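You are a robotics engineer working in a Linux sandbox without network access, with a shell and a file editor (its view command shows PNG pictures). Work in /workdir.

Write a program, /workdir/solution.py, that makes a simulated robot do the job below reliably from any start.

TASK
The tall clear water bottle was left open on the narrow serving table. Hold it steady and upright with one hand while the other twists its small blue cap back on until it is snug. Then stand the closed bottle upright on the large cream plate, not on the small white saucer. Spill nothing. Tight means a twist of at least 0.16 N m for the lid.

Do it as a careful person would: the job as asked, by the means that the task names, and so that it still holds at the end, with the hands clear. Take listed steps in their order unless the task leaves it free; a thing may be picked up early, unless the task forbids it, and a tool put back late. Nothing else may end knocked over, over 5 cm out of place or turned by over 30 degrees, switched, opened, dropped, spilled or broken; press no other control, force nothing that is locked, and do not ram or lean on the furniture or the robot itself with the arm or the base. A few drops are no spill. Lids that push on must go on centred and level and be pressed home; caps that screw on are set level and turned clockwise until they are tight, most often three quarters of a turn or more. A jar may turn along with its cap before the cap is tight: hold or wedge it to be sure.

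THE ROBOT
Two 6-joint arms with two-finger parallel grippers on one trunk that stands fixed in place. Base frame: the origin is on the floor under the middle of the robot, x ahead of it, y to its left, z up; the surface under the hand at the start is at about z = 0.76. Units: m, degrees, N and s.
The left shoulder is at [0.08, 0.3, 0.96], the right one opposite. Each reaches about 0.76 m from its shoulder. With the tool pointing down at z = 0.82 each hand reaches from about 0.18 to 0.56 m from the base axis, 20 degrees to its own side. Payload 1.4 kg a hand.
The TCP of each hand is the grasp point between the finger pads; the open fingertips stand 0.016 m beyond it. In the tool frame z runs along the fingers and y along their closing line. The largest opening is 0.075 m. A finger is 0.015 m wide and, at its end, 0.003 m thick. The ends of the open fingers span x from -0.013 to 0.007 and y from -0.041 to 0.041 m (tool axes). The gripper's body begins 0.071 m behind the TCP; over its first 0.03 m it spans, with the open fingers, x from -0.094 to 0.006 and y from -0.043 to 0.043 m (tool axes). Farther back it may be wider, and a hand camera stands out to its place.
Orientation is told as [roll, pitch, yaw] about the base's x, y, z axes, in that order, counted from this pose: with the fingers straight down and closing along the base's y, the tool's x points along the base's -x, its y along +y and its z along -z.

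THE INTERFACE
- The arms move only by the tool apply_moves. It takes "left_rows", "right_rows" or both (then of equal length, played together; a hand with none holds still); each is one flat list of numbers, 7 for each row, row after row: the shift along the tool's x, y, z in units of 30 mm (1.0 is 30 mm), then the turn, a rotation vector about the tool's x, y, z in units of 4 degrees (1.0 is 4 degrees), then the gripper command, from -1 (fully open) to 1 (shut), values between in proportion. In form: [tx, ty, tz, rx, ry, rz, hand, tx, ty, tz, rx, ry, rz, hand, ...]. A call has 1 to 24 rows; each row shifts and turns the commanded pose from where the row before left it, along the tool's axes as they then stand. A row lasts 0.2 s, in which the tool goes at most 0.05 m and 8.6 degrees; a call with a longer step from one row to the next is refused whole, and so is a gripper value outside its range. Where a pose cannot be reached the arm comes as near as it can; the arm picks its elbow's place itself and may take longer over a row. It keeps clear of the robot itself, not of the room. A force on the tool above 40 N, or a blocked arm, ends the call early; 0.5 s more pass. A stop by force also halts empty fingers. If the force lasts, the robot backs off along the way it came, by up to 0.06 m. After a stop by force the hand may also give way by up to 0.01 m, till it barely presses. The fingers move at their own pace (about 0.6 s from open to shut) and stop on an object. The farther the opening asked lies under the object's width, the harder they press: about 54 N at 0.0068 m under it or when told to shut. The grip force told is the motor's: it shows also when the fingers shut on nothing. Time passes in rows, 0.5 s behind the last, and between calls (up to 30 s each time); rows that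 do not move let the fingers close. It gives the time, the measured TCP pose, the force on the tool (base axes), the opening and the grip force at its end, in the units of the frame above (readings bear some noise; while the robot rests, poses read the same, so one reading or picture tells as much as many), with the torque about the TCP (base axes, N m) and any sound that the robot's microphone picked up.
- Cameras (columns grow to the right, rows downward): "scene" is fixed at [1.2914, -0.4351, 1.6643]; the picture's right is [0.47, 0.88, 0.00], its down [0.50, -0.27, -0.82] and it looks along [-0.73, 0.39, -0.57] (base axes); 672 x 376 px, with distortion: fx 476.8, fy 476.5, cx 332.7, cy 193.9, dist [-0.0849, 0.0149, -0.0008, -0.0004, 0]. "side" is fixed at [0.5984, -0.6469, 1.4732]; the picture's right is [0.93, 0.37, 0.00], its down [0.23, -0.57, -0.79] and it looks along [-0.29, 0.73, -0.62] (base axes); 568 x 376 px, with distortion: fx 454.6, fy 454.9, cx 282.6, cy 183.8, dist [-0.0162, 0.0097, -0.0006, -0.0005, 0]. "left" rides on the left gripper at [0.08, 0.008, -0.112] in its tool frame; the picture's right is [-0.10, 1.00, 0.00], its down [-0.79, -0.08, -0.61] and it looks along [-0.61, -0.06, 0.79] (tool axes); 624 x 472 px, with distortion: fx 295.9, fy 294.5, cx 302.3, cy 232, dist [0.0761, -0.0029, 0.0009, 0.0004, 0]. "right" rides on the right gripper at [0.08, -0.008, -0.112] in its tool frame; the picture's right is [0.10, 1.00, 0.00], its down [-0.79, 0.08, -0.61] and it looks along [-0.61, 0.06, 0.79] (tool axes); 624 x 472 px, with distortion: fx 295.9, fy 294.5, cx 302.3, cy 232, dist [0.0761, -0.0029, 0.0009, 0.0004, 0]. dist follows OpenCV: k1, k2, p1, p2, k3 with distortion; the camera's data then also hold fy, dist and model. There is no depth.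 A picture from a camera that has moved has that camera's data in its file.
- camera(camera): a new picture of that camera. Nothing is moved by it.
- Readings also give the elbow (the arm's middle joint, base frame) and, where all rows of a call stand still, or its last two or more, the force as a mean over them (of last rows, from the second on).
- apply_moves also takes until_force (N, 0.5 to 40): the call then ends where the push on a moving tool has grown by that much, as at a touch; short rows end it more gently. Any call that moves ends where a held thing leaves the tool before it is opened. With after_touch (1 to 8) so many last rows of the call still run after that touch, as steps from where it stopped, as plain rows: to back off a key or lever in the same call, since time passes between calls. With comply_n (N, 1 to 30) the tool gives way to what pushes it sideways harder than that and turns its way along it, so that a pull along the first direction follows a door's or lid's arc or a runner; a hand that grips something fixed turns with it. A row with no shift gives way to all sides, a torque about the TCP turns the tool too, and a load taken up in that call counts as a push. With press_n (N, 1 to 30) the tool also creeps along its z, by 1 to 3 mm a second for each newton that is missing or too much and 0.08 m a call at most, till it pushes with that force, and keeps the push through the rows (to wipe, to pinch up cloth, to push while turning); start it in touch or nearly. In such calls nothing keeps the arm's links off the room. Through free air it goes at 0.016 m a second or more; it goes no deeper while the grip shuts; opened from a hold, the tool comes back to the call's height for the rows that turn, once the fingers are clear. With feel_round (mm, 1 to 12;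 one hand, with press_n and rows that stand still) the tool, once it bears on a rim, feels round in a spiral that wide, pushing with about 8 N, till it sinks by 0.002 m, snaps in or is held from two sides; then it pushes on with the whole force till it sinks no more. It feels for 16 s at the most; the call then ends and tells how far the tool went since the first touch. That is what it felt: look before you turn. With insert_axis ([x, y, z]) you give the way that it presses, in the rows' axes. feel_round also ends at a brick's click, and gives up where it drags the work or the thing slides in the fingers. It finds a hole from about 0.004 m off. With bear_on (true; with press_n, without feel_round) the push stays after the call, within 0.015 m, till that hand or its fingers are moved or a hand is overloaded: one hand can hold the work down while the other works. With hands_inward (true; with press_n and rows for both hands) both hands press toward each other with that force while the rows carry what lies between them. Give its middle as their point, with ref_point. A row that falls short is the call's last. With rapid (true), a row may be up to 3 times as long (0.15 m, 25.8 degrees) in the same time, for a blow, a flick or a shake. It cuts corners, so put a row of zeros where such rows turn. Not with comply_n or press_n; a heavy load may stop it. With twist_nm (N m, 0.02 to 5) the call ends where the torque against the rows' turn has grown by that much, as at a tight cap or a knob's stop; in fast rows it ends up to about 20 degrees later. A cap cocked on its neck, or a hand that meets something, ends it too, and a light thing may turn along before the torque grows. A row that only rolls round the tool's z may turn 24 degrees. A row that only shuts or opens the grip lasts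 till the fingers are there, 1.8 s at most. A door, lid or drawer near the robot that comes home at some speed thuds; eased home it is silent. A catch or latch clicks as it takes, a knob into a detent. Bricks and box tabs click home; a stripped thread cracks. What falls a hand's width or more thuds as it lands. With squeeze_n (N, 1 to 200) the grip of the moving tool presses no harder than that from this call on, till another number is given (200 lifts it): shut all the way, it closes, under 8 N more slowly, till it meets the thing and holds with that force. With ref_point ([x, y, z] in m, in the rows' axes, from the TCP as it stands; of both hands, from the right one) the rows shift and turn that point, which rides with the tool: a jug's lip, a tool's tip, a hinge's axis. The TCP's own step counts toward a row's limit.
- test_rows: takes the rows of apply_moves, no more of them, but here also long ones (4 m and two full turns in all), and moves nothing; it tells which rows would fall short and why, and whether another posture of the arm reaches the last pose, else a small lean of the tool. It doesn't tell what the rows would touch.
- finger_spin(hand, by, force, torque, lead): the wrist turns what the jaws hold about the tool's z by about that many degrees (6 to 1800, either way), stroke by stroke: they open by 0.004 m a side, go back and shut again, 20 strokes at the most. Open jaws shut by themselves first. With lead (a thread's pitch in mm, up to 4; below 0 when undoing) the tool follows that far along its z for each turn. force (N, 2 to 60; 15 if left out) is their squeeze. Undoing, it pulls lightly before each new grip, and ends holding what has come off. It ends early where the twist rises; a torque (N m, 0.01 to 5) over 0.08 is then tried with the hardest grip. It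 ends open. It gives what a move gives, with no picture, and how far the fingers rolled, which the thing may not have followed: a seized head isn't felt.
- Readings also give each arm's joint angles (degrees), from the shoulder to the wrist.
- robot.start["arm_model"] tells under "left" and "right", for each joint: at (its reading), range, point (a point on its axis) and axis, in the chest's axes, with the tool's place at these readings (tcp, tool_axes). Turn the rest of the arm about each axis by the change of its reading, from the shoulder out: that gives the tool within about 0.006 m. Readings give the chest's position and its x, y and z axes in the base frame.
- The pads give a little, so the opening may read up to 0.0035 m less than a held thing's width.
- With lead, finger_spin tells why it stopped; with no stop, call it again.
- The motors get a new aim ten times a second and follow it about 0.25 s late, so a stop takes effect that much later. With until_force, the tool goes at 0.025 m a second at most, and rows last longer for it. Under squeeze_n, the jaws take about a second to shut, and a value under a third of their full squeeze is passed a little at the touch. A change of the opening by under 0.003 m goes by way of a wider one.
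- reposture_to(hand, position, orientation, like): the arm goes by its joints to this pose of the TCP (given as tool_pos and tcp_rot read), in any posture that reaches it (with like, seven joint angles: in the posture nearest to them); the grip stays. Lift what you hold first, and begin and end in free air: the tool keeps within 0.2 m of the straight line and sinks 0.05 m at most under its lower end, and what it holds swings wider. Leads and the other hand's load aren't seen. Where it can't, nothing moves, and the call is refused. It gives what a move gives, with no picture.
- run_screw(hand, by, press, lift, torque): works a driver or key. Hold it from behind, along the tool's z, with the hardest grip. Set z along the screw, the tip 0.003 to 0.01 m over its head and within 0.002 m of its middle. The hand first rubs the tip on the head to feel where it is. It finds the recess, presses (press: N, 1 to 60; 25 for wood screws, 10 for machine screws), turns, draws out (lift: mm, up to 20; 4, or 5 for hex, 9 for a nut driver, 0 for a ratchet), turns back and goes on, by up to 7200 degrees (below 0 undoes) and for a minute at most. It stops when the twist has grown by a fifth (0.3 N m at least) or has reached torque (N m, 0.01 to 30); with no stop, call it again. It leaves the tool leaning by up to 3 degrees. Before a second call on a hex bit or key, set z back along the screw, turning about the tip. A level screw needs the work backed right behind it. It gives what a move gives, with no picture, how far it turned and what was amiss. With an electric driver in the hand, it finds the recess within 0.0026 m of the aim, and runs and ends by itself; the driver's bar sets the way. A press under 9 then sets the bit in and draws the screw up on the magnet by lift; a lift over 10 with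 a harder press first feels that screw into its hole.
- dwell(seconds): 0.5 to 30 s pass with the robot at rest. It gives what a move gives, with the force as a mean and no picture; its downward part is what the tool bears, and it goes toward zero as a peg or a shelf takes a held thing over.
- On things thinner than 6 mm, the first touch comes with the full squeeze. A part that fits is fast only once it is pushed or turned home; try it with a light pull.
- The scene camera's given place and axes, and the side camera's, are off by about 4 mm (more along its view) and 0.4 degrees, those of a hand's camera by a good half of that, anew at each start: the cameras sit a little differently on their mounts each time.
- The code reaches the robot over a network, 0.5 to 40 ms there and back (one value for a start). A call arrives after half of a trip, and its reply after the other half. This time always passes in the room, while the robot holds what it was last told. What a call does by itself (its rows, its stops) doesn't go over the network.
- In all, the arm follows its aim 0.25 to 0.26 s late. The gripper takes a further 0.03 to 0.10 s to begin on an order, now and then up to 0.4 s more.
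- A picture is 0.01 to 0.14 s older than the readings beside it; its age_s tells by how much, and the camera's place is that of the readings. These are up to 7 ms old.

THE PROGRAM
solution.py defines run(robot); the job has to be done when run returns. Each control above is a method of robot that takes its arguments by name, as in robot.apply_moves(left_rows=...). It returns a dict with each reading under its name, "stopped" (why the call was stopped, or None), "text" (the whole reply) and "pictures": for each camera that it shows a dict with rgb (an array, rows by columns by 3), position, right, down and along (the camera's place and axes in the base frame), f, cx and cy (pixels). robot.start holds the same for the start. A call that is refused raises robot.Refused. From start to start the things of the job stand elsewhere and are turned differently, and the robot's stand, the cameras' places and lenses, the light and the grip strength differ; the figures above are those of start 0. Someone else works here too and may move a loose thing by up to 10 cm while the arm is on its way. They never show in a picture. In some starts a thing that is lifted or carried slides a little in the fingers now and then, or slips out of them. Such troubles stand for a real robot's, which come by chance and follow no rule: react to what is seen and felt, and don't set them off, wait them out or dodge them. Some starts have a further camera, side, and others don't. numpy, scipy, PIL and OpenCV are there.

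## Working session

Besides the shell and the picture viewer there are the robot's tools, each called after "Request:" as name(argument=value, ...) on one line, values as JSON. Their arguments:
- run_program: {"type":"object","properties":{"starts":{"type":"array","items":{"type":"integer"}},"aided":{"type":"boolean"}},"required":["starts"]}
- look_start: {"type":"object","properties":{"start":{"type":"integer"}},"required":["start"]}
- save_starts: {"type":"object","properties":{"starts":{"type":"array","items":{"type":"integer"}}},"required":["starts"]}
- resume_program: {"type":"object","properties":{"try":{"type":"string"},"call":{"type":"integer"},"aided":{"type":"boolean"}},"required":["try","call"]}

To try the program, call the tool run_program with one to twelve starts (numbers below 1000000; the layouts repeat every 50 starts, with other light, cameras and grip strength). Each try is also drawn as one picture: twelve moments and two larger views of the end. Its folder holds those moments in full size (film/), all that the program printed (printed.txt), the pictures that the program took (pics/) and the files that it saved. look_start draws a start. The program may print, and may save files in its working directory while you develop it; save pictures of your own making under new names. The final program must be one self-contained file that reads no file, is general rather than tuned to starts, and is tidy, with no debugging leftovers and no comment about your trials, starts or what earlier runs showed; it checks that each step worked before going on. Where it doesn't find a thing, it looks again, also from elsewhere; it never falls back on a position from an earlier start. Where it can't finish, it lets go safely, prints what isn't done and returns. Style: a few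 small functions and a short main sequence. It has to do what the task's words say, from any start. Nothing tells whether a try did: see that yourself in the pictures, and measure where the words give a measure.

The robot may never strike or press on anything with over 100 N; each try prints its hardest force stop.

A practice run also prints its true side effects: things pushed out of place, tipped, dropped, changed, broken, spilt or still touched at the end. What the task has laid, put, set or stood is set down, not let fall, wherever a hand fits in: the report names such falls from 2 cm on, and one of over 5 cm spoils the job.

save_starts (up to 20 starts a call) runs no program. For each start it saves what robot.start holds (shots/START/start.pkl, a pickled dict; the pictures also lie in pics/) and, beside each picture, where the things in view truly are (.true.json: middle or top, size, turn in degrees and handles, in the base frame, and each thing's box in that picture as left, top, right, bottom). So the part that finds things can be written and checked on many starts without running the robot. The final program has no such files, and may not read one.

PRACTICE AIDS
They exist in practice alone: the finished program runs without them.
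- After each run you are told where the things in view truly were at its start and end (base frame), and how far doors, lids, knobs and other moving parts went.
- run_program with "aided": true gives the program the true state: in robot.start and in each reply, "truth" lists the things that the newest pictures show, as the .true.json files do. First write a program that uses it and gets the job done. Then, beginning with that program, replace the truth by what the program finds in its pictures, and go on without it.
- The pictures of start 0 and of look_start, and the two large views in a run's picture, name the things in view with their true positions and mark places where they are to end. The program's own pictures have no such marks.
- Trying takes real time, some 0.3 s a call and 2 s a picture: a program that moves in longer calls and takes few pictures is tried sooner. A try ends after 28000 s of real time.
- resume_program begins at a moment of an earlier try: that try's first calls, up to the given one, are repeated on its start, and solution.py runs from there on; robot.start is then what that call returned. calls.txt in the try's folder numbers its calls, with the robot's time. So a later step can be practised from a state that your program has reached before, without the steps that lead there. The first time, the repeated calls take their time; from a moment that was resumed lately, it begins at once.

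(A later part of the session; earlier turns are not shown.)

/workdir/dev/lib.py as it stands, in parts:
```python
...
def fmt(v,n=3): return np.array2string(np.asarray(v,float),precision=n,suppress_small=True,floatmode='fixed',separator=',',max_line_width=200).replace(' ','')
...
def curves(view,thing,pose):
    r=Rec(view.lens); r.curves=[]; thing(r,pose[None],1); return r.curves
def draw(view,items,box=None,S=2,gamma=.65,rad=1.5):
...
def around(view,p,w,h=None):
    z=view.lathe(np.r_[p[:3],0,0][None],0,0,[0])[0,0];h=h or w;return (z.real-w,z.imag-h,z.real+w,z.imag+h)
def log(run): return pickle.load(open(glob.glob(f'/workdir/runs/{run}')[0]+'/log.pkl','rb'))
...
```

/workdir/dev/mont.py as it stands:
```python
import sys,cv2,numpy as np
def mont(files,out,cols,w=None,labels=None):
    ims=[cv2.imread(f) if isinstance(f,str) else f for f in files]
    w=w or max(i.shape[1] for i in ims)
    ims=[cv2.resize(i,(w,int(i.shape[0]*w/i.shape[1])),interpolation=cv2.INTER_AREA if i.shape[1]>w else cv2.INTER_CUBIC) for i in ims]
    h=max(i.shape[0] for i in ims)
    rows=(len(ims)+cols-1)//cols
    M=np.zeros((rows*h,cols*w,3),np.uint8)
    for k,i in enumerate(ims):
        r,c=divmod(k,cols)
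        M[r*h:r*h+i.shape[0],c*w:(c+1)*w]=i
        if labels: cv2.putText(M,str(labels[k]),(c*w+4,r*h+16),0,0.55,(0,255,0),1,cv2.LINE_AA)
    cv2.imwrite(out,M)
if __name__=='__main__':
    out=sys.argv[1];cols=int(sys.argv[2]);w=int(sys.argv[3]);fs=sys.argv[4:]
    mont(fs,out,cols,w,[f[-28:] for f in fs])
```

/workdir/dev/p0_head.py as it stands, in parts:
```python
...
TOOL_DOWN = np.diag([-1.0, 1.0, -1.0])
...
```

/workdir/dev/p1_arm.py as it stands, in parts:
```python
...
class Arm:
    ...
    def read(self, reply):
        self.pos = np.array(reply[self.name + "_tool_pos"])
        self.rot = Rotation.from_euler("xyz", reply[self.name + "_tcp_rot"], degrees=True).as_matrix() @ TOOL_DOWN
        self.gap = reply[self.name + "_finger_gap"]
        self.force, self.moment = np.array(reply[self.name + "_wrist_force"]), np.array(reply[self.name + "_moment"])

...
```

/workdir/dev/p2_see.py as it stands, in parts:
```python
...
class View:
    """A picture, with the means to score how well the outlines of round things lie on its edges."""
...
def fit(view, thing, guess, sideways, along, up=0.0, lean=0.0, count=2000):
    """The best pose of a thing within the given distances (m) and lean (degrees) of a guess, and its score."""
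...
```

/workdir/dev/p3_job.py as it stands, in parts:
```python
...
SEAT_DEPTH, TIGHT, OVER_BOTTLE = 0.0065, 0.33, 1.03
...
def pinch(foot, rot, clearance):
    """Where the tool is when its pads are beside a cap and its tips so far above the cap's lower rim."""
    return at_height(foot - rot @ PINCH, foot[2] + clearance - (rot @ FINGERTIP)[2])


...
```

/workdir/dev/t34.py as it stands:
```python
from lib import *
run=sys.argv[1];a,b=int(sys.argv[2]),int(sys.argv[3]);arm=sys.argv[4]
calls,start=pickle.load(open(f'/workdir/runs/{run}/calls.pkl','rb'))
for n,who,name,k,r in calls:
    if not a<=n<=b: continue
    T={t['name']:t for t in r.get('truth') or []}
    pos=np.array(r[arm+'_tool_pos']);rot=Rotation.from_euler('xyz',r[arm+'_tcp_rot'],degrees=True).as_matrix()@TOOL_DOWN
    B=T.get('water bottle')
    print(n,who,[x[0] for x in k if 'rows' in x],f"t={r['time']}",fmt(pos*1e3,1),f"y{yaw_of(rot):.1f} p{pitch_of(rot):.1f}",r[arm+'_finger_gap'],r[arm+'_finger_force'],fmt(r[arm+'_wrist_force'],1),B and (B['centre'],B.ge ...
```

```bash
cd /workdir/dev; cat t30.py; timeout 500 python t30.py | cut -c1-200
```

```text
from lib import *
import re
exec(compile(re.sub(r'.*#D\n','',open('p3_job.py').read()),'p3','exec'))
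class Rb: pass
rb=Rb();rb.start=geo.start(0);L,R=Arm(rb,'left'),Arm(rb,'right')
for s in range(13,50):
    T=geo.truth(s);b,c,p=(at_height(T[NAME[k]]['centre'],TABLE) for k in 'bcp')
    spots=[q for q in table_spots(b,c,p) if .37<apart(q,L.base)<.66]
    cost=lambda q:max(apart(q,R.base),.34)+.1*apart(q,L.base)
    room=lambda q:(q-R.base)@heading(R.bearing(c)+90)
    w=min(spots,key=cost); w2=min(spots,key=lambda q:cost(q)+5*max(0,.135-room(q)))
    print(s,'b',fmt(b[:2],2),'c',fmt(c[:2],2),'p',fmt(p[:2],2),'| bL %.2f bR %.2f room %.2f cR %.2f'%(apart(b,L.base),apart(b,R.base),room(b),apart(c,R.base)),'| w %.2f w2 %.2f'%(apart(w,R.base),apart(w2,R.base)),fmt(w2[:2],2),"hop %.2f room %.2f"%(apart(b,w2),room(w2)))
13 b [0.29,0.16] c [0.52,0.09] p [0.04,0.59] | bL 0.27 bR 0.52 room 0.20 cR 0.60 | w 0.55 w2 0.57 [0.41,0.15] hop 0.12 room 0.12
14 b [0.40,-0.20] c [0.48,-0.34] p [0.49,0.26] | bL 0.61 bR 0.35 room 0.13 cR 0.42 | w 0.35 w2 0.35 [0.40,-0.20] hop 0.01 room 0.14
15 b [0.50,-0.12] c [0.53,-0.35] p [0.45,0.28] | bL 0.61 bR 0.48 room 0.23 cR 0.47 | w 0.45 w2 0.45 [0.49,-0.16] hop 0.05 room 0.18
16 b [0.41,-0.43] c [0.53,-0.49] p [0.55,0.23] | bL 0.81 bR 0.37 room 0.01 cR 0.51 | w 0.39 w2 0.39 [0.44,-0.23] hop 0.21 room 0.21
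17 b [0.49,-0.03] c [0.58,-0.20] p [0.57,0.30] | bL 0.54 bR 0.50 room 0.18 cR 0.53 | w 0.50 w2 0.51 [0.49,-0.03] hop 0.00 room 0.18
18 b [0.53,-0.34] c [0.48,-0.48] p [0.58,0.18] | bL 0.79 bR 0.47 room 0.16 cR 0.46 | w 0.45 w2 0.45 [0.50,-0.19] hop 0.15 room 0.28
19 b [0.38,-0.16] c [0.48,-0.30] p [0.47,0.28] | bL 0.56 bR 0.34 room 0.14 cR 0.42 | w 0.35 w2 0.35 [0.38,-0.16] hop 0.01 room 0.14
20 b [0.40,-0.12] c [0.48,-0.25] p [0.53,0.29] | bL 0.54 bR 0.39 room 0.14 cR 0.42 | w 0.38 w2 0.38 [0.40,-0.12] hop 0.01 room 0.14
21 b [0.51,-0.24] c [0.63,-0.28] p [0.67,0.36] | bL 0.70 bR 0.45 room 0.04 cR 0.57 | w 0.48 w2 0.50 [0.53,-0.13] hop 0.12 room 0.15
22 b [0.51,0.03] c [0.48,-0.15] p [0.49,0.46] | bL 0.52 bR 0.56 room 0.17 cR 0.44 | w 0.48 w2 0.52 [0.48,0.01] hop 0.04 room 0.16
23 b [0.45,-0.12] c [0.54,-0.34] p [0.49,0.29] | bL 0.57 bR 0.43 room 0.21 cR 0.48 | w 0.43 w2 0.43 [0.45,-0.12] hop 0.00 room 0.21
24 b [0.57,0.04] c [0.67,-0.06] p [0.36,0.36] | bL 0.58 bR 0.62 room 0.13 cR 0.65 | w 0.61 w2 0.61 [0.46,0.16] hop 0.17 room 0.28
25 b [0.55,-0.29] c [0.48,-0.35] p [0.41,0.31] | bL 0.77 bR 0.49 room 0.06 cR 0.42 | w 0.42 w2 0.42 [0.46,-0.16] hop 0.16 room 0.18
26 b [0.37,-0.52] c [0.48,-0.57] p [0.49,0.11] | bL 0.87 bR 0.38 room -0.02 cR 0.50 | w 0.34 w2 0.34 [0.40,-0.25] hop 0.27 room 0.22
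27 b [0.47,-0.13] c [0.55,-0.34] p [0.55,0.25] | bL 0.59 bR 0.44 room 0.20 cR 0.49 | w 0.44 w2 0.44 [0.47,-0.13] hop 0.00 room 0.20
28 b [0.54,-0.50] c [0.48,-0.59] p [0.46,0.17] | bL 0.94 bR 0.52 room 0.10 cR 0.51 | w 0.40 w2 0.40 [0.45,-0.22] hop 0.30 room 0.29
29 b [0.47,-0.31] c [0.48,-0.45] p [0.40,0.14] | bL 0.74 bR 0.41 room 0.13 cR 0.44 | w 0.38 w2 0.38 [0.41,-0.15] hop 0.17 room 0.26
30 b [0.53,-0.14] c [0.48,-0.31] p [0.42,0.25] | bL 0.64 bR 0.50 room 0.17 cR 0.42 | w 0.43 w2 0.43 [0.46,-0.13] hop 0.07 room 0.18
31 b [0.45,-0.14] c [0.58,-0.29] p [0.60,0.23] | bL 0.58 bR 0.42 room 0.16 cR 0.52 | w 0.42 w2 0.42 [0.45,-0.14] hop 0.01 room 0.15
32 b [0.41,-0.19] c [0.45,-0.34] p [0.40,0.29] | bL 0.60 bR 0.36 room 0.14 cR 0.39 | w 0.36 w2 0.37 [0.40,-0.16] hop 0.03 room 0.17
33 b [0.53,-0.11] c [0.48,-0.20] p [0.46,0.39] | bL 0.62 bR 0.51 room 0.08 cR 0.43 | w 0.46 w2 0.48 [0.48,-0.06] hop 0.07 room 0.14
34 b [0.49,-0.08] c [0.48,-0.27] p [0.53,0.34] | bL 0.58 bR 0.48 room 0.18 cR 0.42 | w 0.43 w2 0.45 [0.48,-0.13] hop 0.05 room 0.13
35 b [0.43,-0.16] c [0.41,-0.34] p [0.45,0.36] | bL 0.59 bR 0.40 room 0.18 cR 0.35 | w 0.36 w2 0.36 [0.41,-0.20] hop 0.05 room 0.14
36 b [0.47,-0.19] c [0.52,-0.34] p [0.46,0.28] | bL 0.64 bR 0.43 room 0.15 cR 0.46 | w 0.42 w2 0.42 [0.47,-0.19] hop 0.00 room 0.15
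37 b [0.39,-0.30] c [0.53,-0.50] p [0.50,0.11] | bL 0.68 bR 0.33 room 0.13 cR 0.51 | w 0.33 w2 0.33 [0.39,-0.27] hop 0.03 room 0.16
38 b [0.43,-0.15] c [0.43,-0.36] p [0.44,0.17] | bL 0.58 bR 0.40 room 0.21 cR 0.38 | w 0.37 w2 0.37 [0.42,-0.21] hop 0.06 room 0.15
39 b [0.48,-0.12] c [0.55,-0.34] p [0.44,0.36] | bL 0.60 bR 0.46 room 0.21 cR 0.49 | w 0.46 w2 0.46 [0.48,-0.12] hop 0.01 room 0.21
40 b [0.34,-0.11] c [0.48,-0.26] p [0.47,0.21] | bL 0.50 bR 0.34 room 0.16 cR 0.42 | w 0.34 w2 0.34 [0.34,-0.11] hop 0.00 room 0.16
41 b [0.42,-0.32] c [0.48,-0.43] p [0.47,0.06] | bL 0.72 bR 0.36 room 0.09 cR 0.44 | w 0.36 w2 0.36 [0.42,-0.25] hop 0.07 room 0.16
42 b [0.46,-0.29] c [0.43,-0.50] p [0.39,0.25] | bL 0.71 bR 0.40 room 0.20 cR 0.42 | w 0.35 w2 0.35 [0.40,-0.20] hop 0.11 room 0.25
43 b [0.47,-0.21] c [0.44,-0.34] p [0.50,0.19] | bL 0.66 bR 0.42 room 0.13 cR 0.39 | w 0.40 w2 0.40 [0.45,-0.20] hop 0.03 room 0.14
44 b [0.34,-0.59] c [0.43,-0.54] p [0.40,0.09] | bL 0.93 bR 0.40 room -0.09 cR 0.44 | w 0.33 w2 0.33 [0.34,-0.13] hop 0.46 room 0.29
45 b [0.39,-0.23] c [0.48,-0.24] p [0.47,0.32] | bL 0.62 bR 0.34 room 0.03 cR 0.42 | w 0.34 w2 0.39 [0.40,-0.11] hop 0.12 room 0.14
46 b [0.47,0.01] c [0.62,0.06] p [0.12,0.58] | bL 0.50 bR 0.51 room 0.04 cR 0.66 | w 0.52 w2 0.52 [0.41,0.09] hop 0.10 room 0.14
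47 b [0.45,-0.03] c [0.48,-0.25] p [0.46,0.23] | bL 0.51 bR 0.48 room 0.23 cR 0.42 | w 0.43 w2 0.44 [0.46,-0.12] hop 0.10 room 0.14
48 b [0.53,-0.36] c [0.53,-0.56] p [0.55,0.19] | bL 0.81 bR 0.47 room 0.17 cR 0.54 | w 0.47 w2 0.47 [0.51,-0.18] hop 0.18 room 0.32
49 b [0.52,-0.27] c [0.63,-0.23] p [0.57,0.38] | bL 0.73 bR 0.47 room -0.02 cR 0.57 | w 0.48 w2 0.50 [0.52,-0.10] hop 0.17 room 0.14
```

```bash
cd /workdir/dev; python t34.py 041_start196 236 266 right | cut -c1-200; cat t35.py; grep -h -E "rest|SEATED" ../runs/04*/notes.txt ../runs/039*/notes.txt | cut -c1-170
```

```text
236 take_cap ['r'] t=378.7 [600.8,67.4,815.6] y31.9 p43.6 0.0311 17.7 [-0.2,0.2,-2.3] ([0.4, 0.092, 0.867], 0) 
237 put_cap_on ['r'] t=381.6 [605.9,71.4,1034.1] y34.0 p29.6 0.0306 16.8 [-8.0,-4.1,-3.6] ([0.4, 0.092, 0.867], 0) 
238 put_cap_on ['r'] t=384.4 [405.0,84.8,1023.5] y48.0 p42.6 0.0306 17.0 [2.1,3.2,-0.5] ([0.4, 0.092, 0.867], 0) 
239 put_cap_on ['r'] t=385.2 [401.9,83.2,1024.5] y48.4 p43.1 0.0306 16.7 [0.7,0.4,-2.6] ([0.4, 0.092, 0.867], 0) 
240 put_cap_on ['r'] t=385.9 [402.2,84.1,1029.1] y48.2 p42.3 0.0306 16.9 [2.2,2.8,2.0] ([0.4, 0.092, 0.867], 0) 
242 hover ['r'] t=387.6 [392.3,98.1,1034.5] y48.6 p41.9 0.0306 17.2 [-2.5,-2.8,-1.6] ([0.4, 0.092, 0.867], 0) 
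243 hover ['r'] t=388.3 [393.8,101.7,1032.4] y48.3 p42.2 0.0306 17.3 [-4.5,-8.0,-4.2] ([0.4, 0.092, 0.867], 0) 
244 hover ['r'] t=389.0 [393.8,101.9,1033.7] y48.0 p42.1 0.0306 17.2 [-1.7,-2.9,-1.2] ([0.4, 0.092, 0.867], 0) 
246 hover ['r'] t=390.3 [391.7,100.1,1014.8] y48.3 p43.1 0.0306 16.9 [2.5,4.4,3.0] ([0.4, 0.092, 0.867], 0) 
247 hover ['r'] t=391.0 [392.4,101.1,1014.2] y48.2 p42.6 0.0306 17.3 [1.0,1.4,-1.1] ([0.4, 0.092, 0.867], 0) 
248 hover ['r'] t=391.7 [392.1,101.5,1014.7] y48.3 p42.7 0.0306 17.1 [-1.0,-1.4,-1.9] ([0.4, 0.092, 0.867], 0) 
249 hover ['r'] t=392.5 [392.4,101.0,1019.5] y48.1 p42.0 0.0306 16.8 [3.5,4.7,0.6] ([0.4, 0.092, 0.867], 0) 
251 land ['r'] t=395.9 [391.7,103.3,1025.5] y48.2 p40.5 0.0306 16.8 [-2.1,-2.8,1.3] ([0.4, 0.092, 0.867], 0) 
252 land ['r'] t=396.8 [391.8,103.9,1022.0] y48.2 p40.4 0.0306 17.5 [0.4,1.3,2.1] ([0.4, 0.092, 0.867], 0) 
253 land ['r'] t=397.8 [391.5,103.6,1016.9] y48.2 p40.6 0.0306 17.3 [-3.2,-1.9,-0.1] ([0.4, 0.092, 0.867], 0) 
254 land ['r'] t=398.7 [391.3,103.4,1012.1] y48.2 p40.7 0.0306 16.6 [-1.8,-3.1,1.3] ([0.4, 0.092, 0.867], 0) 
255 land ['r'] t=399.6 [391.6,103.3,1008.6] y48.2 p40.6 0.0306 17.0 [0.8,1.9,2.7] ([0.4, 0.092, 0.867], 0) 
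256 land ['r'] t=400.6 [392.1,103.9,1006.3] y48.2 p40.4 0.0306 16.7 [0.2,1.0,1.5] ([0.4, 0.092, 0.867], 0) 
257 land ['r'] t=401.5 [393.4,106.0,1006.2] y48.2 p39.5 0.0306 17.0 [1.6,2.8,3.2] ([0.4, 0.092, 0.867], 0) 
259 land ['r'] t=404.9 [389.6,95.9,1010.2] y48.2 p40.4 0.0303 16.5 [-0.5,1.2,3.1] ([0.4, 0.092, 0.867], 0) 
260 land ['r'] t=405.9 [390.1,96.1,1007.1] y48.1 p40.2 0.0303 16.8 [-0.4,0.1,2.5] ([0.4, 0.092, 0.867], 0) 
261 land ['r'] t=406.8 [390.3,96.6,1003.6] y48.2 p40.1 0.0308 16.3 [0.3,0.5,2.2] ([0.4, 0.092, 0.867], 0) 
262 land ['r'] t=407.8 [391.0,97.5,1003.2] y48.3 p39.7 0.0304 17.0 [1.7,2.1,4.0] ([0.4, 0.092, 0.867], 0) 
264 back_off ['r'] t=409.4 [391.0,95.8,1018.6] y48.2 p40.9 0.0304 17.0 [-1.3,-1.2,-2.3] ([0.398, 0.089, 0.867], 0) 
265 leave ['r'] t=411.1 [384.7,132.8,1002.1] y51.3 p35.5 0.0304 17.0 [-0.8,-5.4,4.5] ([0.399, 0.09, 0.867], 0) 
266 leave ['r'] t=414.3 [384.7,133.5,1002.0] y51.3 p35.3 0.0304 17.3 [0.7,-2.0,6.5] ([0.399, 0.09, 0.867], 1) 
from lib import *
L=log(sys.argv[1]); ims=[];lab=[]
for i in map(int,sys.argv[2:]):
    who,cam,r=L[i]; v=View(r['pictures'][cam]); rep=r['reply']
    pos=np.array(rep['right_tool_pos']);rot=Rotation.from_euler('xyz',rep['right_tcp_rot'],degrees=True).as_matrix()@TOOL_DOWN
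    g=pos+rot@np.array([0,0,.012])
    pose,sc=fit(v,neck_capped,np.r_[g,0,0],.016,.016,.016,count=4000)
    ims.append(draw(v,[(curves(v,neck_capped,pose),(0,255,0))],around(v,g,130,100),S=2)); lab.append(f"{i} {sc:.2f} {fmt((pose[:3]-g)*1e3,0)}")
    print(i,sc,fmt(pose[:3]*1e3,1),fmt(pos*1e3,1),round(yaw_of(rot)),round(pitch_of(rot)))
mont(ims,'o.png',3,520,lab)
[126 p31] rest 0.66 off [-1.8,5.3] true [-2.2,5.2] moved [-3.1,-1.5,2.3] B[510,-120,867]t0 C[506,-116,979]t2y-73
[132 p31] SEATED after 1 want [0.5,0.0] B[510,-120,867]t0 C[509,-119,973]t1y-73
[126 p31] rest 0.57 off [-3.9,1.4] true [-5.6,2.4] moved [-1.7,-0.3,1.9] B[461,-199,867]t0 C[455,-198,979]t1y-55
[130 p32] rest 0.57 off [-1.1,-1.2] true [-1.9,0.5] moved [-1.3,-0.6,1.7] B[461,-199,867]t0 C[459,-199,979]t1y-55
[134 p33] rest 0.58 off [-0.1,0.7] true [-0.5,2.2] moved [0.6,0.0,-0.6] B[461,-199,867]t0 C[460,-197,979]t1y-55
[139 p33] SEATED after 3 want [1.0,-0.2] B[461,-199,867]t0 C[461,-198,973]t1y-55
[127 p30] rest 0.53 off [-0.1,-0.9] true [2.6,-1.8] moved [-1.3,-2.0,0.7] B[411,153,867]t1 C[414,154,980]t1y-30
[132 p31] rest 0.5 off [1.5,1.6] true [4.4,0.8] moved [-0.7,-1.0,0.2] B[411,153,867]t1 C[413,157,980]t1y-30
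[136 p31] SEATED after 2 want [0.8,0.0] B[412,153,867]t1 C[413,153,973]t1y-30
[131 p37] rest 0.66 off [4.3,-0.1] true [4.1,0.1] moved [-1.0,0.2,0.3] B[386,-230,867]t0 C[390,-229,980]t4y-44
[135 p38] rest 0.68 off [0.8,0.1] true [1.0,-0.2] moved [0.1,0.0,-0.3] B[386,-230,867]t0 C[387,-230,980]t3y-44
[140 p38] SEATED after 2 want [-0.5,0.0] B[386,-230,867]t0 C[386,-230,973]t0y-44
[142 p41] rest 0.5 off [-5.2,5.7] true [-5.6,4.2] moved [-1.6,-1.3,3.3] B[331,-95,867]t1 C[324,-95,980]t1y-21
[146 p42] rest 0.57 off [-1.0,-1.6] true [-1.2,-1.6] moved [-4.1,-3.1,6.4] B[331,-95,867]t1 C[331,-97,980]t1y-21
[150 p43] rest 0.59 off [0.5,0.9] true [0.6,0.8] moved [-0.4,-0.4,0.1] B[331,-95,867]t1 C[331,-94,979]t1y-21
[154 p44] rest 0.61 off [1.2,-0.8] true [1.6,-1.2] moved [0.6,0.4,-0.5] B[331,-95,867]t1 C[333,-95,980]t1y-21
[159 p44] SEATED after 4 want [-0.5,0.0] B[331,-95,867]t1 C[330,-95,973]t1y-21
[258 p79] rest 0.41 off [8.2,3.6] true [8.6,2.3] moved [1.7,2.4,-1.4] B[400,92,867]t0 C[404,100,980]t2y-29
[263 p80] rest 0.3 off [0.9,16.5] true [0.7,-0.7] moved [-2.1,-3.1,-2.8] B[400,92,867]t0 C[401,92,973]t0y-30
[90 p20] rest 0.56 off [-2.6,1.1] true [-1.9,0.6] moved [-4.0,-1.1,4.6] B[414,-201,867]t1 C[412,-201,979]t2y-67
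[95 p20] SEATED after 1 want [0.5,0.0] B[414,-201,867]t0 C[414,-201,973]t1y-67
[125 p26] rest 0.66 off [-1.5,6.2] true [-1.0,6.6] moved [-3.1,-0.8,1.8] B[505,-150,867]t0 C[502,-144,979]t2y-76
[129 p27] rest 0.67 off [-0.8,-1.5] true [0.6,-1.3] moved [0.5,0.4,-0.2] B[505,-150,867]t0 C[506,-151,980]t3y-76
[134 p28] rest 0.68 off [0.4,2.2] true [1.9,2.5] moved [0.0,-0.2,-0.1] B[505,-150,867]t0 C[506,-147,980]t3y-76
[138 p29] rest 0.68 off [2.8,-1.6] true [3.8,-1.3] moved [0.0,0.0,-0.3] B[505,-150,867]t0 C[509,-150,980]t3y-76
[142 p29] SEATED after 4 want [0.5,0.0] B[505,-150,867]t0 C[505,-149,973]t1y-77
[121 p27] rest 0.53 off [-4.3,3.9] true [-6.2,4.5] moved [-3.8,-0.9,4.6] B[475,-203,867]t0 C[468,-200,980]t2y-57
[126 p28] rest 0.58 off [-1.1,-1.6] true [-3.1,-0.3] moved [0.1,0.2,-0.2] B[476,-203,867]t0 C[473,-204,980]t2y-57
[130 p29] rest 0.57 off [-0.2,0.5] true [-1.7,1.4] moved [-1.2,-0.8,1.7] B[476,-203,867]t0 C[474,-202,979]t2y-57
[134 p30] rest 0.59 off [0.2,-0.5] true [-1.0,0.2] moved [-0.1,0.3,-0.3] B[476,-203,867]t0 C[475,-203,979]t2y-57
[139 p30] SEATED after 4 want [1.5,0.0] B[476,-203,867]t1 C[475,-202,973]t1y-57
[85 p20] rest 0.67 off [-4.5,0.2] true [-5.8,-0.5] moved [-4.7,-2.8,3.8] B[489,-87,866]t0 C[484,-90,980]t0y-70
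[90 p20] SEATED after 1 want [0.5,0.0] B[489,-88,867]t0 C[488,-87,973]t0y-71
[93 p20] rest 0.44 off [1.0,-1.3] true [3.5,-0.8] moved [-0.8,-1.2,0.2] B[477,127,867]t0 C[480,129,980]t0y-22
[98 p21] rest 0.46 off [3.4,1.5] true [6.4,2.0] moved [0.3,-0.0,0.3] B[477,127,866]t0 C[480,133,979]t0y-21
[103 p21] SEATED after 2 want [0.2,0.2] B[477,127,867]t0 C[477,128,973]t0y-21
```

```bash
cd /workdir/dev; cat > t43.py <<'E'
from lib import *
exec(open('p3_job.py').read())
ims=[];lab=[]
for run in ('039_start174','041_start163','041_start196','041_start152','041_start194'):
  L=log(run)
  ids=[i for i,(w,c,r) in enumerate(L) if w=='seat_cap']
  for i in ids[:1]+ids[-2:] if len(ids)>2 else ids:
    who,cam,r=L[i]; v=View(r['pictures'][cam]); rep=r['reply']
    pos=np.array(rep['right_tool_pos']);rot=Rotation.from_euler('xyz',rep['right_tcp_rot'],degrees=True).as_matrix()@TOOL_DOWN
    guess=pos-pinch(np.zeros(3),rot,.004)
    cap,sh=fit(v,cap_held,np.r_[guess,0,0],.004,.006,.007)
    p1,s1=fit(v,cap_on_rim,cap,.004,.006,.007,9,count=1500)
    p2,s2=fit(v,neck_capped,cap+[0,0,SEAT_DEPTH,0,0],.004,.004,.004,count=1000)
    z=r['T']['lid']['centre'][2]
    print(run,i,z,f"hand {sh:.2f} rim {s1:.2f}",fmt(np.degrees(p1[3:]),1),f"capped {s2:.2f}",fmt((p2-cap)[:3]*1e3,1),round(pos[2]*1e3,1))
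    ims.append(draw(v,[(curves(v,cap_on_rim,p1),(0,255,0)),(curves(v,neck_capped,p2),(0,0,255))],around(v,guess,75,60),S=4,rad=2)); lab.append(f"{run[-3:]} {i} z{z} {s1:.2f} {s2:.2f}")
mont(ims,'o.png',4,400,lab)
E
timeout 300 python t43.py
```

```text
039_start174 20 0.98 hand 0.36 rim 0.44 [1.7,-0.1] capped 0.50 [-4.2,-3.0,1.3] 978.4
039_start174 21 0.979 hand 0.44 rim 0.46 [1.1,3.1] capped 0.42 [-2.5,-4.7,1.3] 978.2
039_start174 22 0.973 hand 0.52 rim 0.30 [2.6,-0.4] capped 0.28 [3.6,3.8,11.7] 971.4
041_start163 30 0.98 hand 0.46 rim 0.53 [0.6,-0.7] capped 0.57 [-2.4,-1.9,1.4] 987.4
041_start163 31 0.98 hand 0.43 rim 0.50 [-0.3,2.3] capped 0.52 [-1.8,-5.0,1.3] 987.4
041_start163 32 0.973 hand 0.57 rim 0.31 [-7.7,-0.6] capped 0.16 [4.5,-2.6,1.3] 981.1
041_start196 79 0.98 hand 0.58 rim 0.41 [2.7,8.3] capped 0.20 [-0.6,-1.5,9.9] 1006.2
041_start196 80 0.973 hand 0.57 rim 0.30 [-11.7,11.7] capped 0.35 [1.2,1.2,7.7] 1003.2
041_start152 31 0.979 hand 0.63 rim 0.66 [-3.7,4.3] capped 0.58 [-1.3,-6.4,4.2] 990.4
041_start152 32 0.973 hand 0.75 rim 0.58 [-8.1,-3.9] capped 0.65 [4.7,2.2,11.7] 984.2
041_start194 41 0.98 hand 0.51 rim 0.50 [-7.6,1.4] capped 0.50 [2.7,2.2,11.7] 992.0
041_start194 44 0.98 hand 0.56 rim 0.61 [1.5,0.2] capped 0.64 [-4.5,-2.7,4.7] 992.0
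041_start194 45 0.973 hand 0.67 rim 0.55 [-9.8,-6.7] capped 0.62 [2.5,2.0,11.7] 985.6
```

View /workdir/dev/o.png

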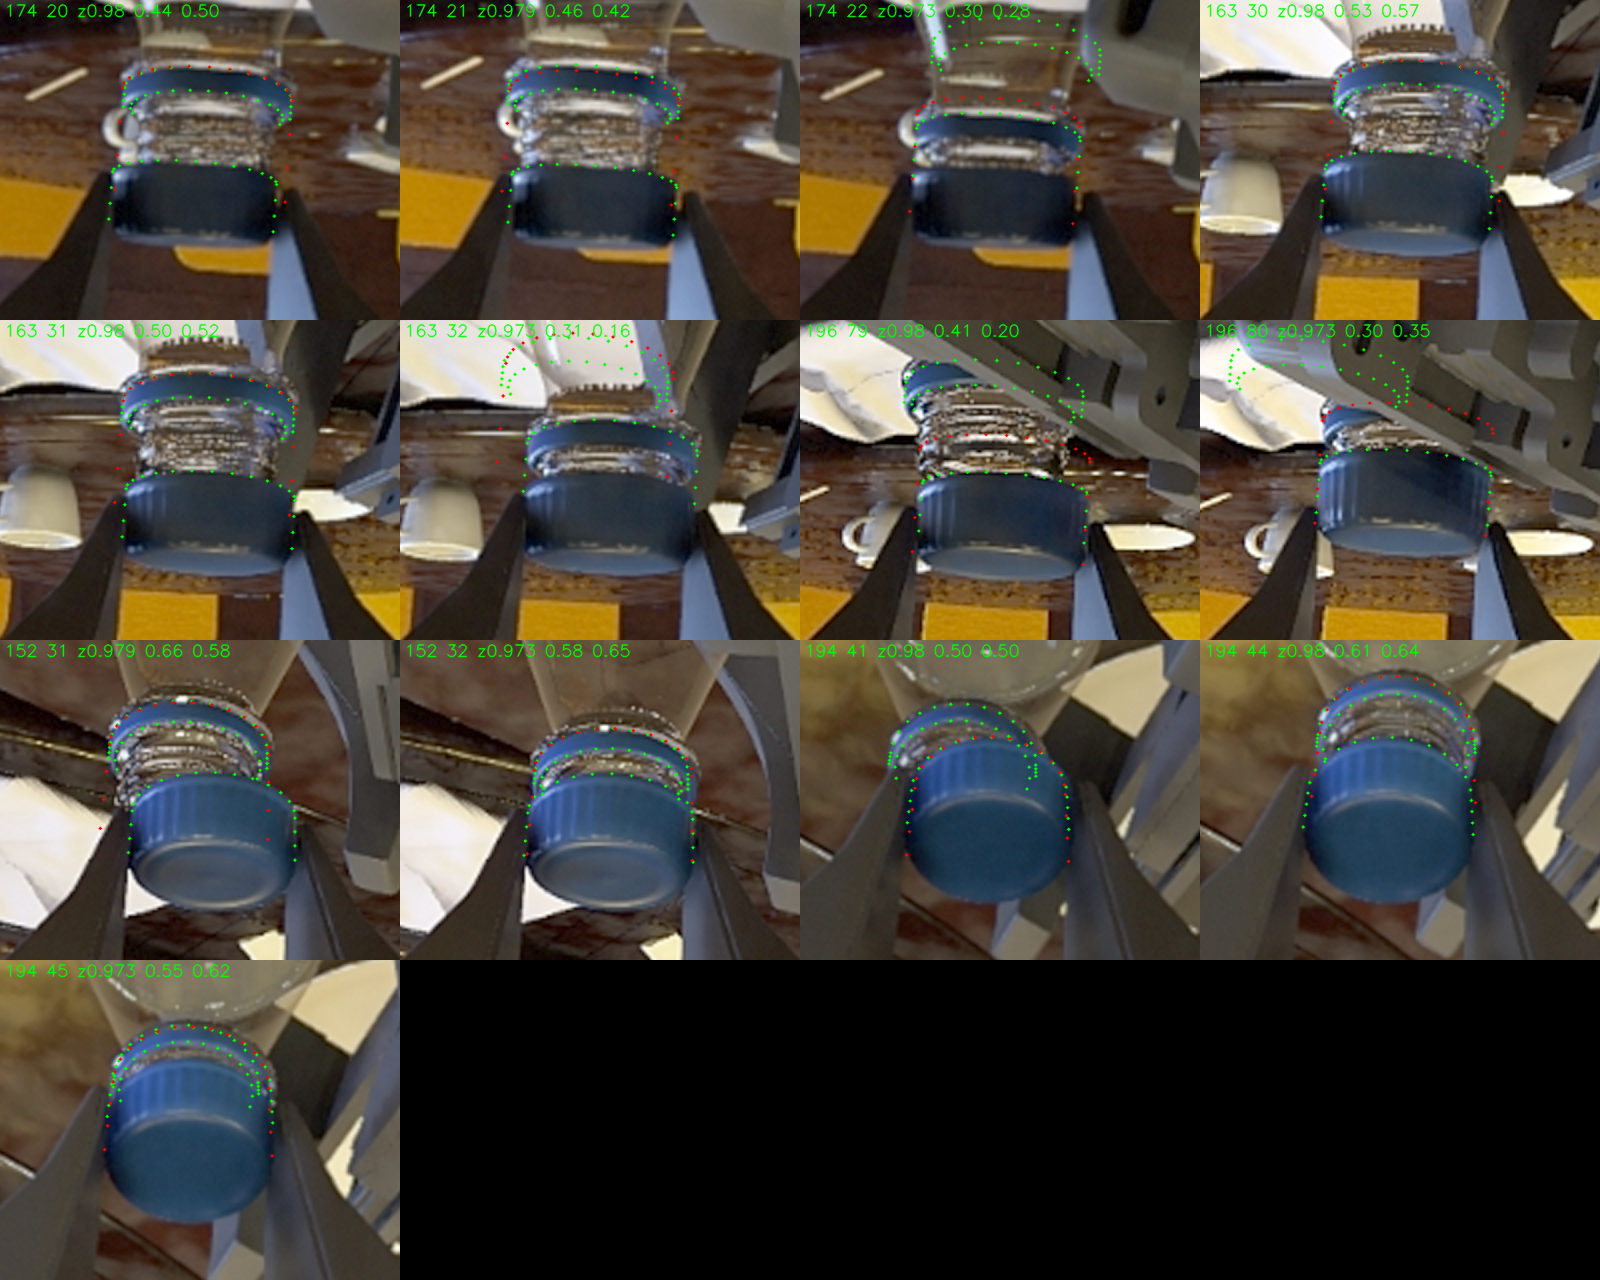

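```bash
cd /workdir/dev; sed -n '/cap hover/,$p' ../runs/039_start174/notes.txt | cut -c1-180 | head -70;  grep -h -A1 "SEATED" ../runs/04*/notes.txt ../runs/039*/notes.txt | grep capped | cut -c1-170
```

```text
[53 p13] cap hover 42 [5,-7,0] B[476,128,867]t0 C[669,-61,766]t0y-45
[58 p14] cap 0.79 [16,-2,-17] [4.500,-1.200] B[476,128,867]t0 C[669,-61,766]t0y-45
[63 p15] cap 0.68 [6,-4,-10] [4.600,4.000] B[476,128,867]t0 C[669,-61,766]t0y-45
[68 p16] cap 0.67 [9,-2,-11] [2.400,3.700] B[477,128,867]t0 C[669,-61,766]t0y-45
[72 p16] cap low [1,-0,-0] B[477,128,867]t0 C[669,-61,766]t0y-45
[73 p16] cap grip 31.0 B[477,127,867]t0 C[671,-64,767]t0y-46
[80 p17] in hand 0.53 [2.6,1.4,2.9] B[477,127,867]t0 C[478,138,1029]t1y-22
[80 p17] neck_open 0.64 [1.3,-11.7,-10.0]
[85 p18] in hand 0.53 [3.2,2.3,2.8] B[477,127,867]t0 C[475,127,1008]t1y-21
[85 p18] neck_open 0.6 [3.0,0.4,-1.0]
[89 p19] in hand 0.52 [3.2,2.2,2.7] B[477,127,867]t0 C[476,127,994]t0y-22
[89 p19] neck_open 0.55 [0.0,0.0,-0.4]
[93 p20] rest 0.44 off [1.0,-1.3] true [3.5,-0.8] moved [-0.8,-1.2,0.2] B[477,127,867]t0 C[480,129,980]t0y-22
[98 p21] rest 0.46 off [3.4,1.5] true [6.4,2.0] moved [0.3,-0.0,0.3] B[477,127,866]t0 C[480,133,979]t0y-21
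[103 p21] SEATED after 2 want [0.2,0.2] B[477,127,867]t0 C[477,128,973]t0y-21
[104 p22] neck_capped 0.49 [1.6,2.3,-0.4]
[104 p22] ranges 42 [85.000,35.000] -22.2
[105 p22] stroke False 9.76 [np.float64(0.11)] 30.5 B[477,127,867]t0 C[477,127,973]t0y-31
[110 p23] neck_capped 0.69 [-3.9,-1.8,-4.2]
[115 p24] neck_capped 0.64 [4.0,3.6,7.8]
[120 p25] neck_capped 0.64 [-0.9,2.5,-1.0]
[126 p25] stroke False 48.81 [np.float64(0.15)] 31.2 B[477,127,867]t0 C[478,127,972]t0y-79
[131 p26] neck_capped 0.37 [-4.4,-10.1,-7.8]
[131 p26] TROUBLE the bottle's neck is not where it should be B[477,127,867]t0 C[478,127,972]t0y-79
[135 p26] ranges 42 [85.000,35.000] -22.2
[141 p27] neck_capped 0.66 [-1.4,-8.5,-5.2]
[144 p28] neck_capped 0.65 [2.0,3.8,-2.8]
[149 p29] neck_capped 0.61 [0.1,2.6,2.3]
[154 p30] neck_capped 0.65 [-0.7,1.0,1.4]
[156 p30] stroke False 48.91 [np.float64(0.13)] 30.9 B[478,127,867]t0 C[478,127,972]t1y-127
[161 p31] neck_capped 0.55 [-2.6,-4.5,-2.5]
[165 p32] neck_capped 0.61 [4.4,3.2,2.3]
[170 p33] neck_capped 0.6 [0.4,0.7,0.8]
[176 p33] stroke False 49.18 [np.float64(0.18)] 30.5 B[478,127,867]t0 C[479,127,971]t1y-175
[181 p34] neck_capped 0.22 [-7.1,9.8,-7.8]
[181 p34] TROUBLE the bottle's neck is not where it should be B[478,127,867]t0 C[479,127,971]t0y-175
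[185 p34] ranges 42 [85.000,35.000] -22.2
[191 p35] neck_capped 0.67 [-4.5,-6.9,-3.4]
[194 p36] neck_capped 0.63 [2.7,3.3,0.2]
[198 p37] neck_capped 0.64 [0.9,0.9,1.1]
[200 p37] stroke False 48.57 [np.float64(0.12)] 31.0 B[478,127,867]t1 C[479,127,971]t1y138
[205 p38] neck_capped 0.66 [-1.5,-2.3,0.4]
[210 p39] neck_capped 0.63 [2.1,1.7,3.5]
[215 p40] neck_capped 0.61 [0.5,1.9,0.7]
[217 p40] stroke False 48.41 [np.float64(0.23)] 30.9 B[479,128,867]t1 C[480,127,971]t1y90
[222 p41] neck_capped 0.65 [-3.1,-3.0,-0.8]
[227 p42] neck_capped 0.65 [3.5,2.2,7.4]
[232 p43] neck_capped 0.65 [0.9,1.2,0.8]
[240 p43] stroke True 15.87 [np.float64(-0.13), np.float64(0.27), np.float64(0.41)] 30.7 B[478,127,867]t1 C[480,127,970]t1y75
[242 p43] TEXT stroke ['right hand out of reach, approached as f']
[242 p43] turned 269.51
[244 p43] TEXT park ['right hand out of reach, approached as f']
[247 p45] plate [2,2] [114,-237] B[478,126,867]t1 C[480,126,970]t1y75
[248 p45] carry 0 [5,-3,1] lag [13,-4,37] 63.2 B[481,126,908]t1 C[483,125,1011]t1y75
[249 p45] carry 0.14 [3,-3,-3] lag [14,-3,39] 63.2 B[473,166,903]t2 C[476,166,1007]t2y86
[250 p45] carry 0.17 [3,-4,-2] lag [14,-1,35] 63.2 B[464,206,905]t1 C[466,207,1008]t1y97
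[251 p45] carry 0.2 [5,-4,0] lag [11,0,29] 63.2 B[452,244,907]t2 C[454,246,1010]t2y108
[252 p45] carry 0.25 [5,-4,-2] lag [10,2,28] 63.2 B[435,278,904]t2 C[437,281,1008]t2y120
[253 p45] carry 0.33 [5,-2,-1] lag [9,1,23] 63.2 B[415,312,905]t2 C[416,316,1008]t2y131
[254 p45] carry 0.5 [1,-2,-5] lag [10,2,24] 63.2 B[389,340,899]t3 C[391,345,1003]t3y142
[255 p45] carry 1.0 [-0,-1,-6] lag [9,3,21] 63.2 B[364,365,898]t3 C[364,371,1001]t3y153
[257 p47] plate [2,1] [0,3] B[364,366,898]t3 C[364,372,1001]t3y153
[258 p47] set down [2,1,7] 3 63.2 B[367,368,874]t3 C[365,372,977]t3y154
[262 p48] end 0.87 [3.900,-1.500] [5,-1] B[369,362,873]t0 C[369,362,976]t0y155
[268 p50] time 333.7
[133 p32] neck_capped 0.68 [0.2,0.2,0.3]
[140 p34] neck_capped 0.59 [-3.7,0.2,3.5]
[137 p32] neck_capped 0.53 [1.1,1.0,0.1]
[141 p39] neck_capped 0.75 [1.2,-0.0,0.4]
[160 p45] neck_capped 0.63 [1.5,1.3,-2.1]
[96 p21] neck_capped 0.59 [-1.1,0.1,1.2]
[143 p30] neck_capped 0.65 [-0.4,-0.4,1.9]
[140 p31] neck_capped 0.58 [-1.1,0.6,0.5]
[91 p21] neck_capped 0.63 [-1.0,-1.2,0.8]
[104 p22] neck_capped 0.49 [1.6,2.3,-0.4]
```

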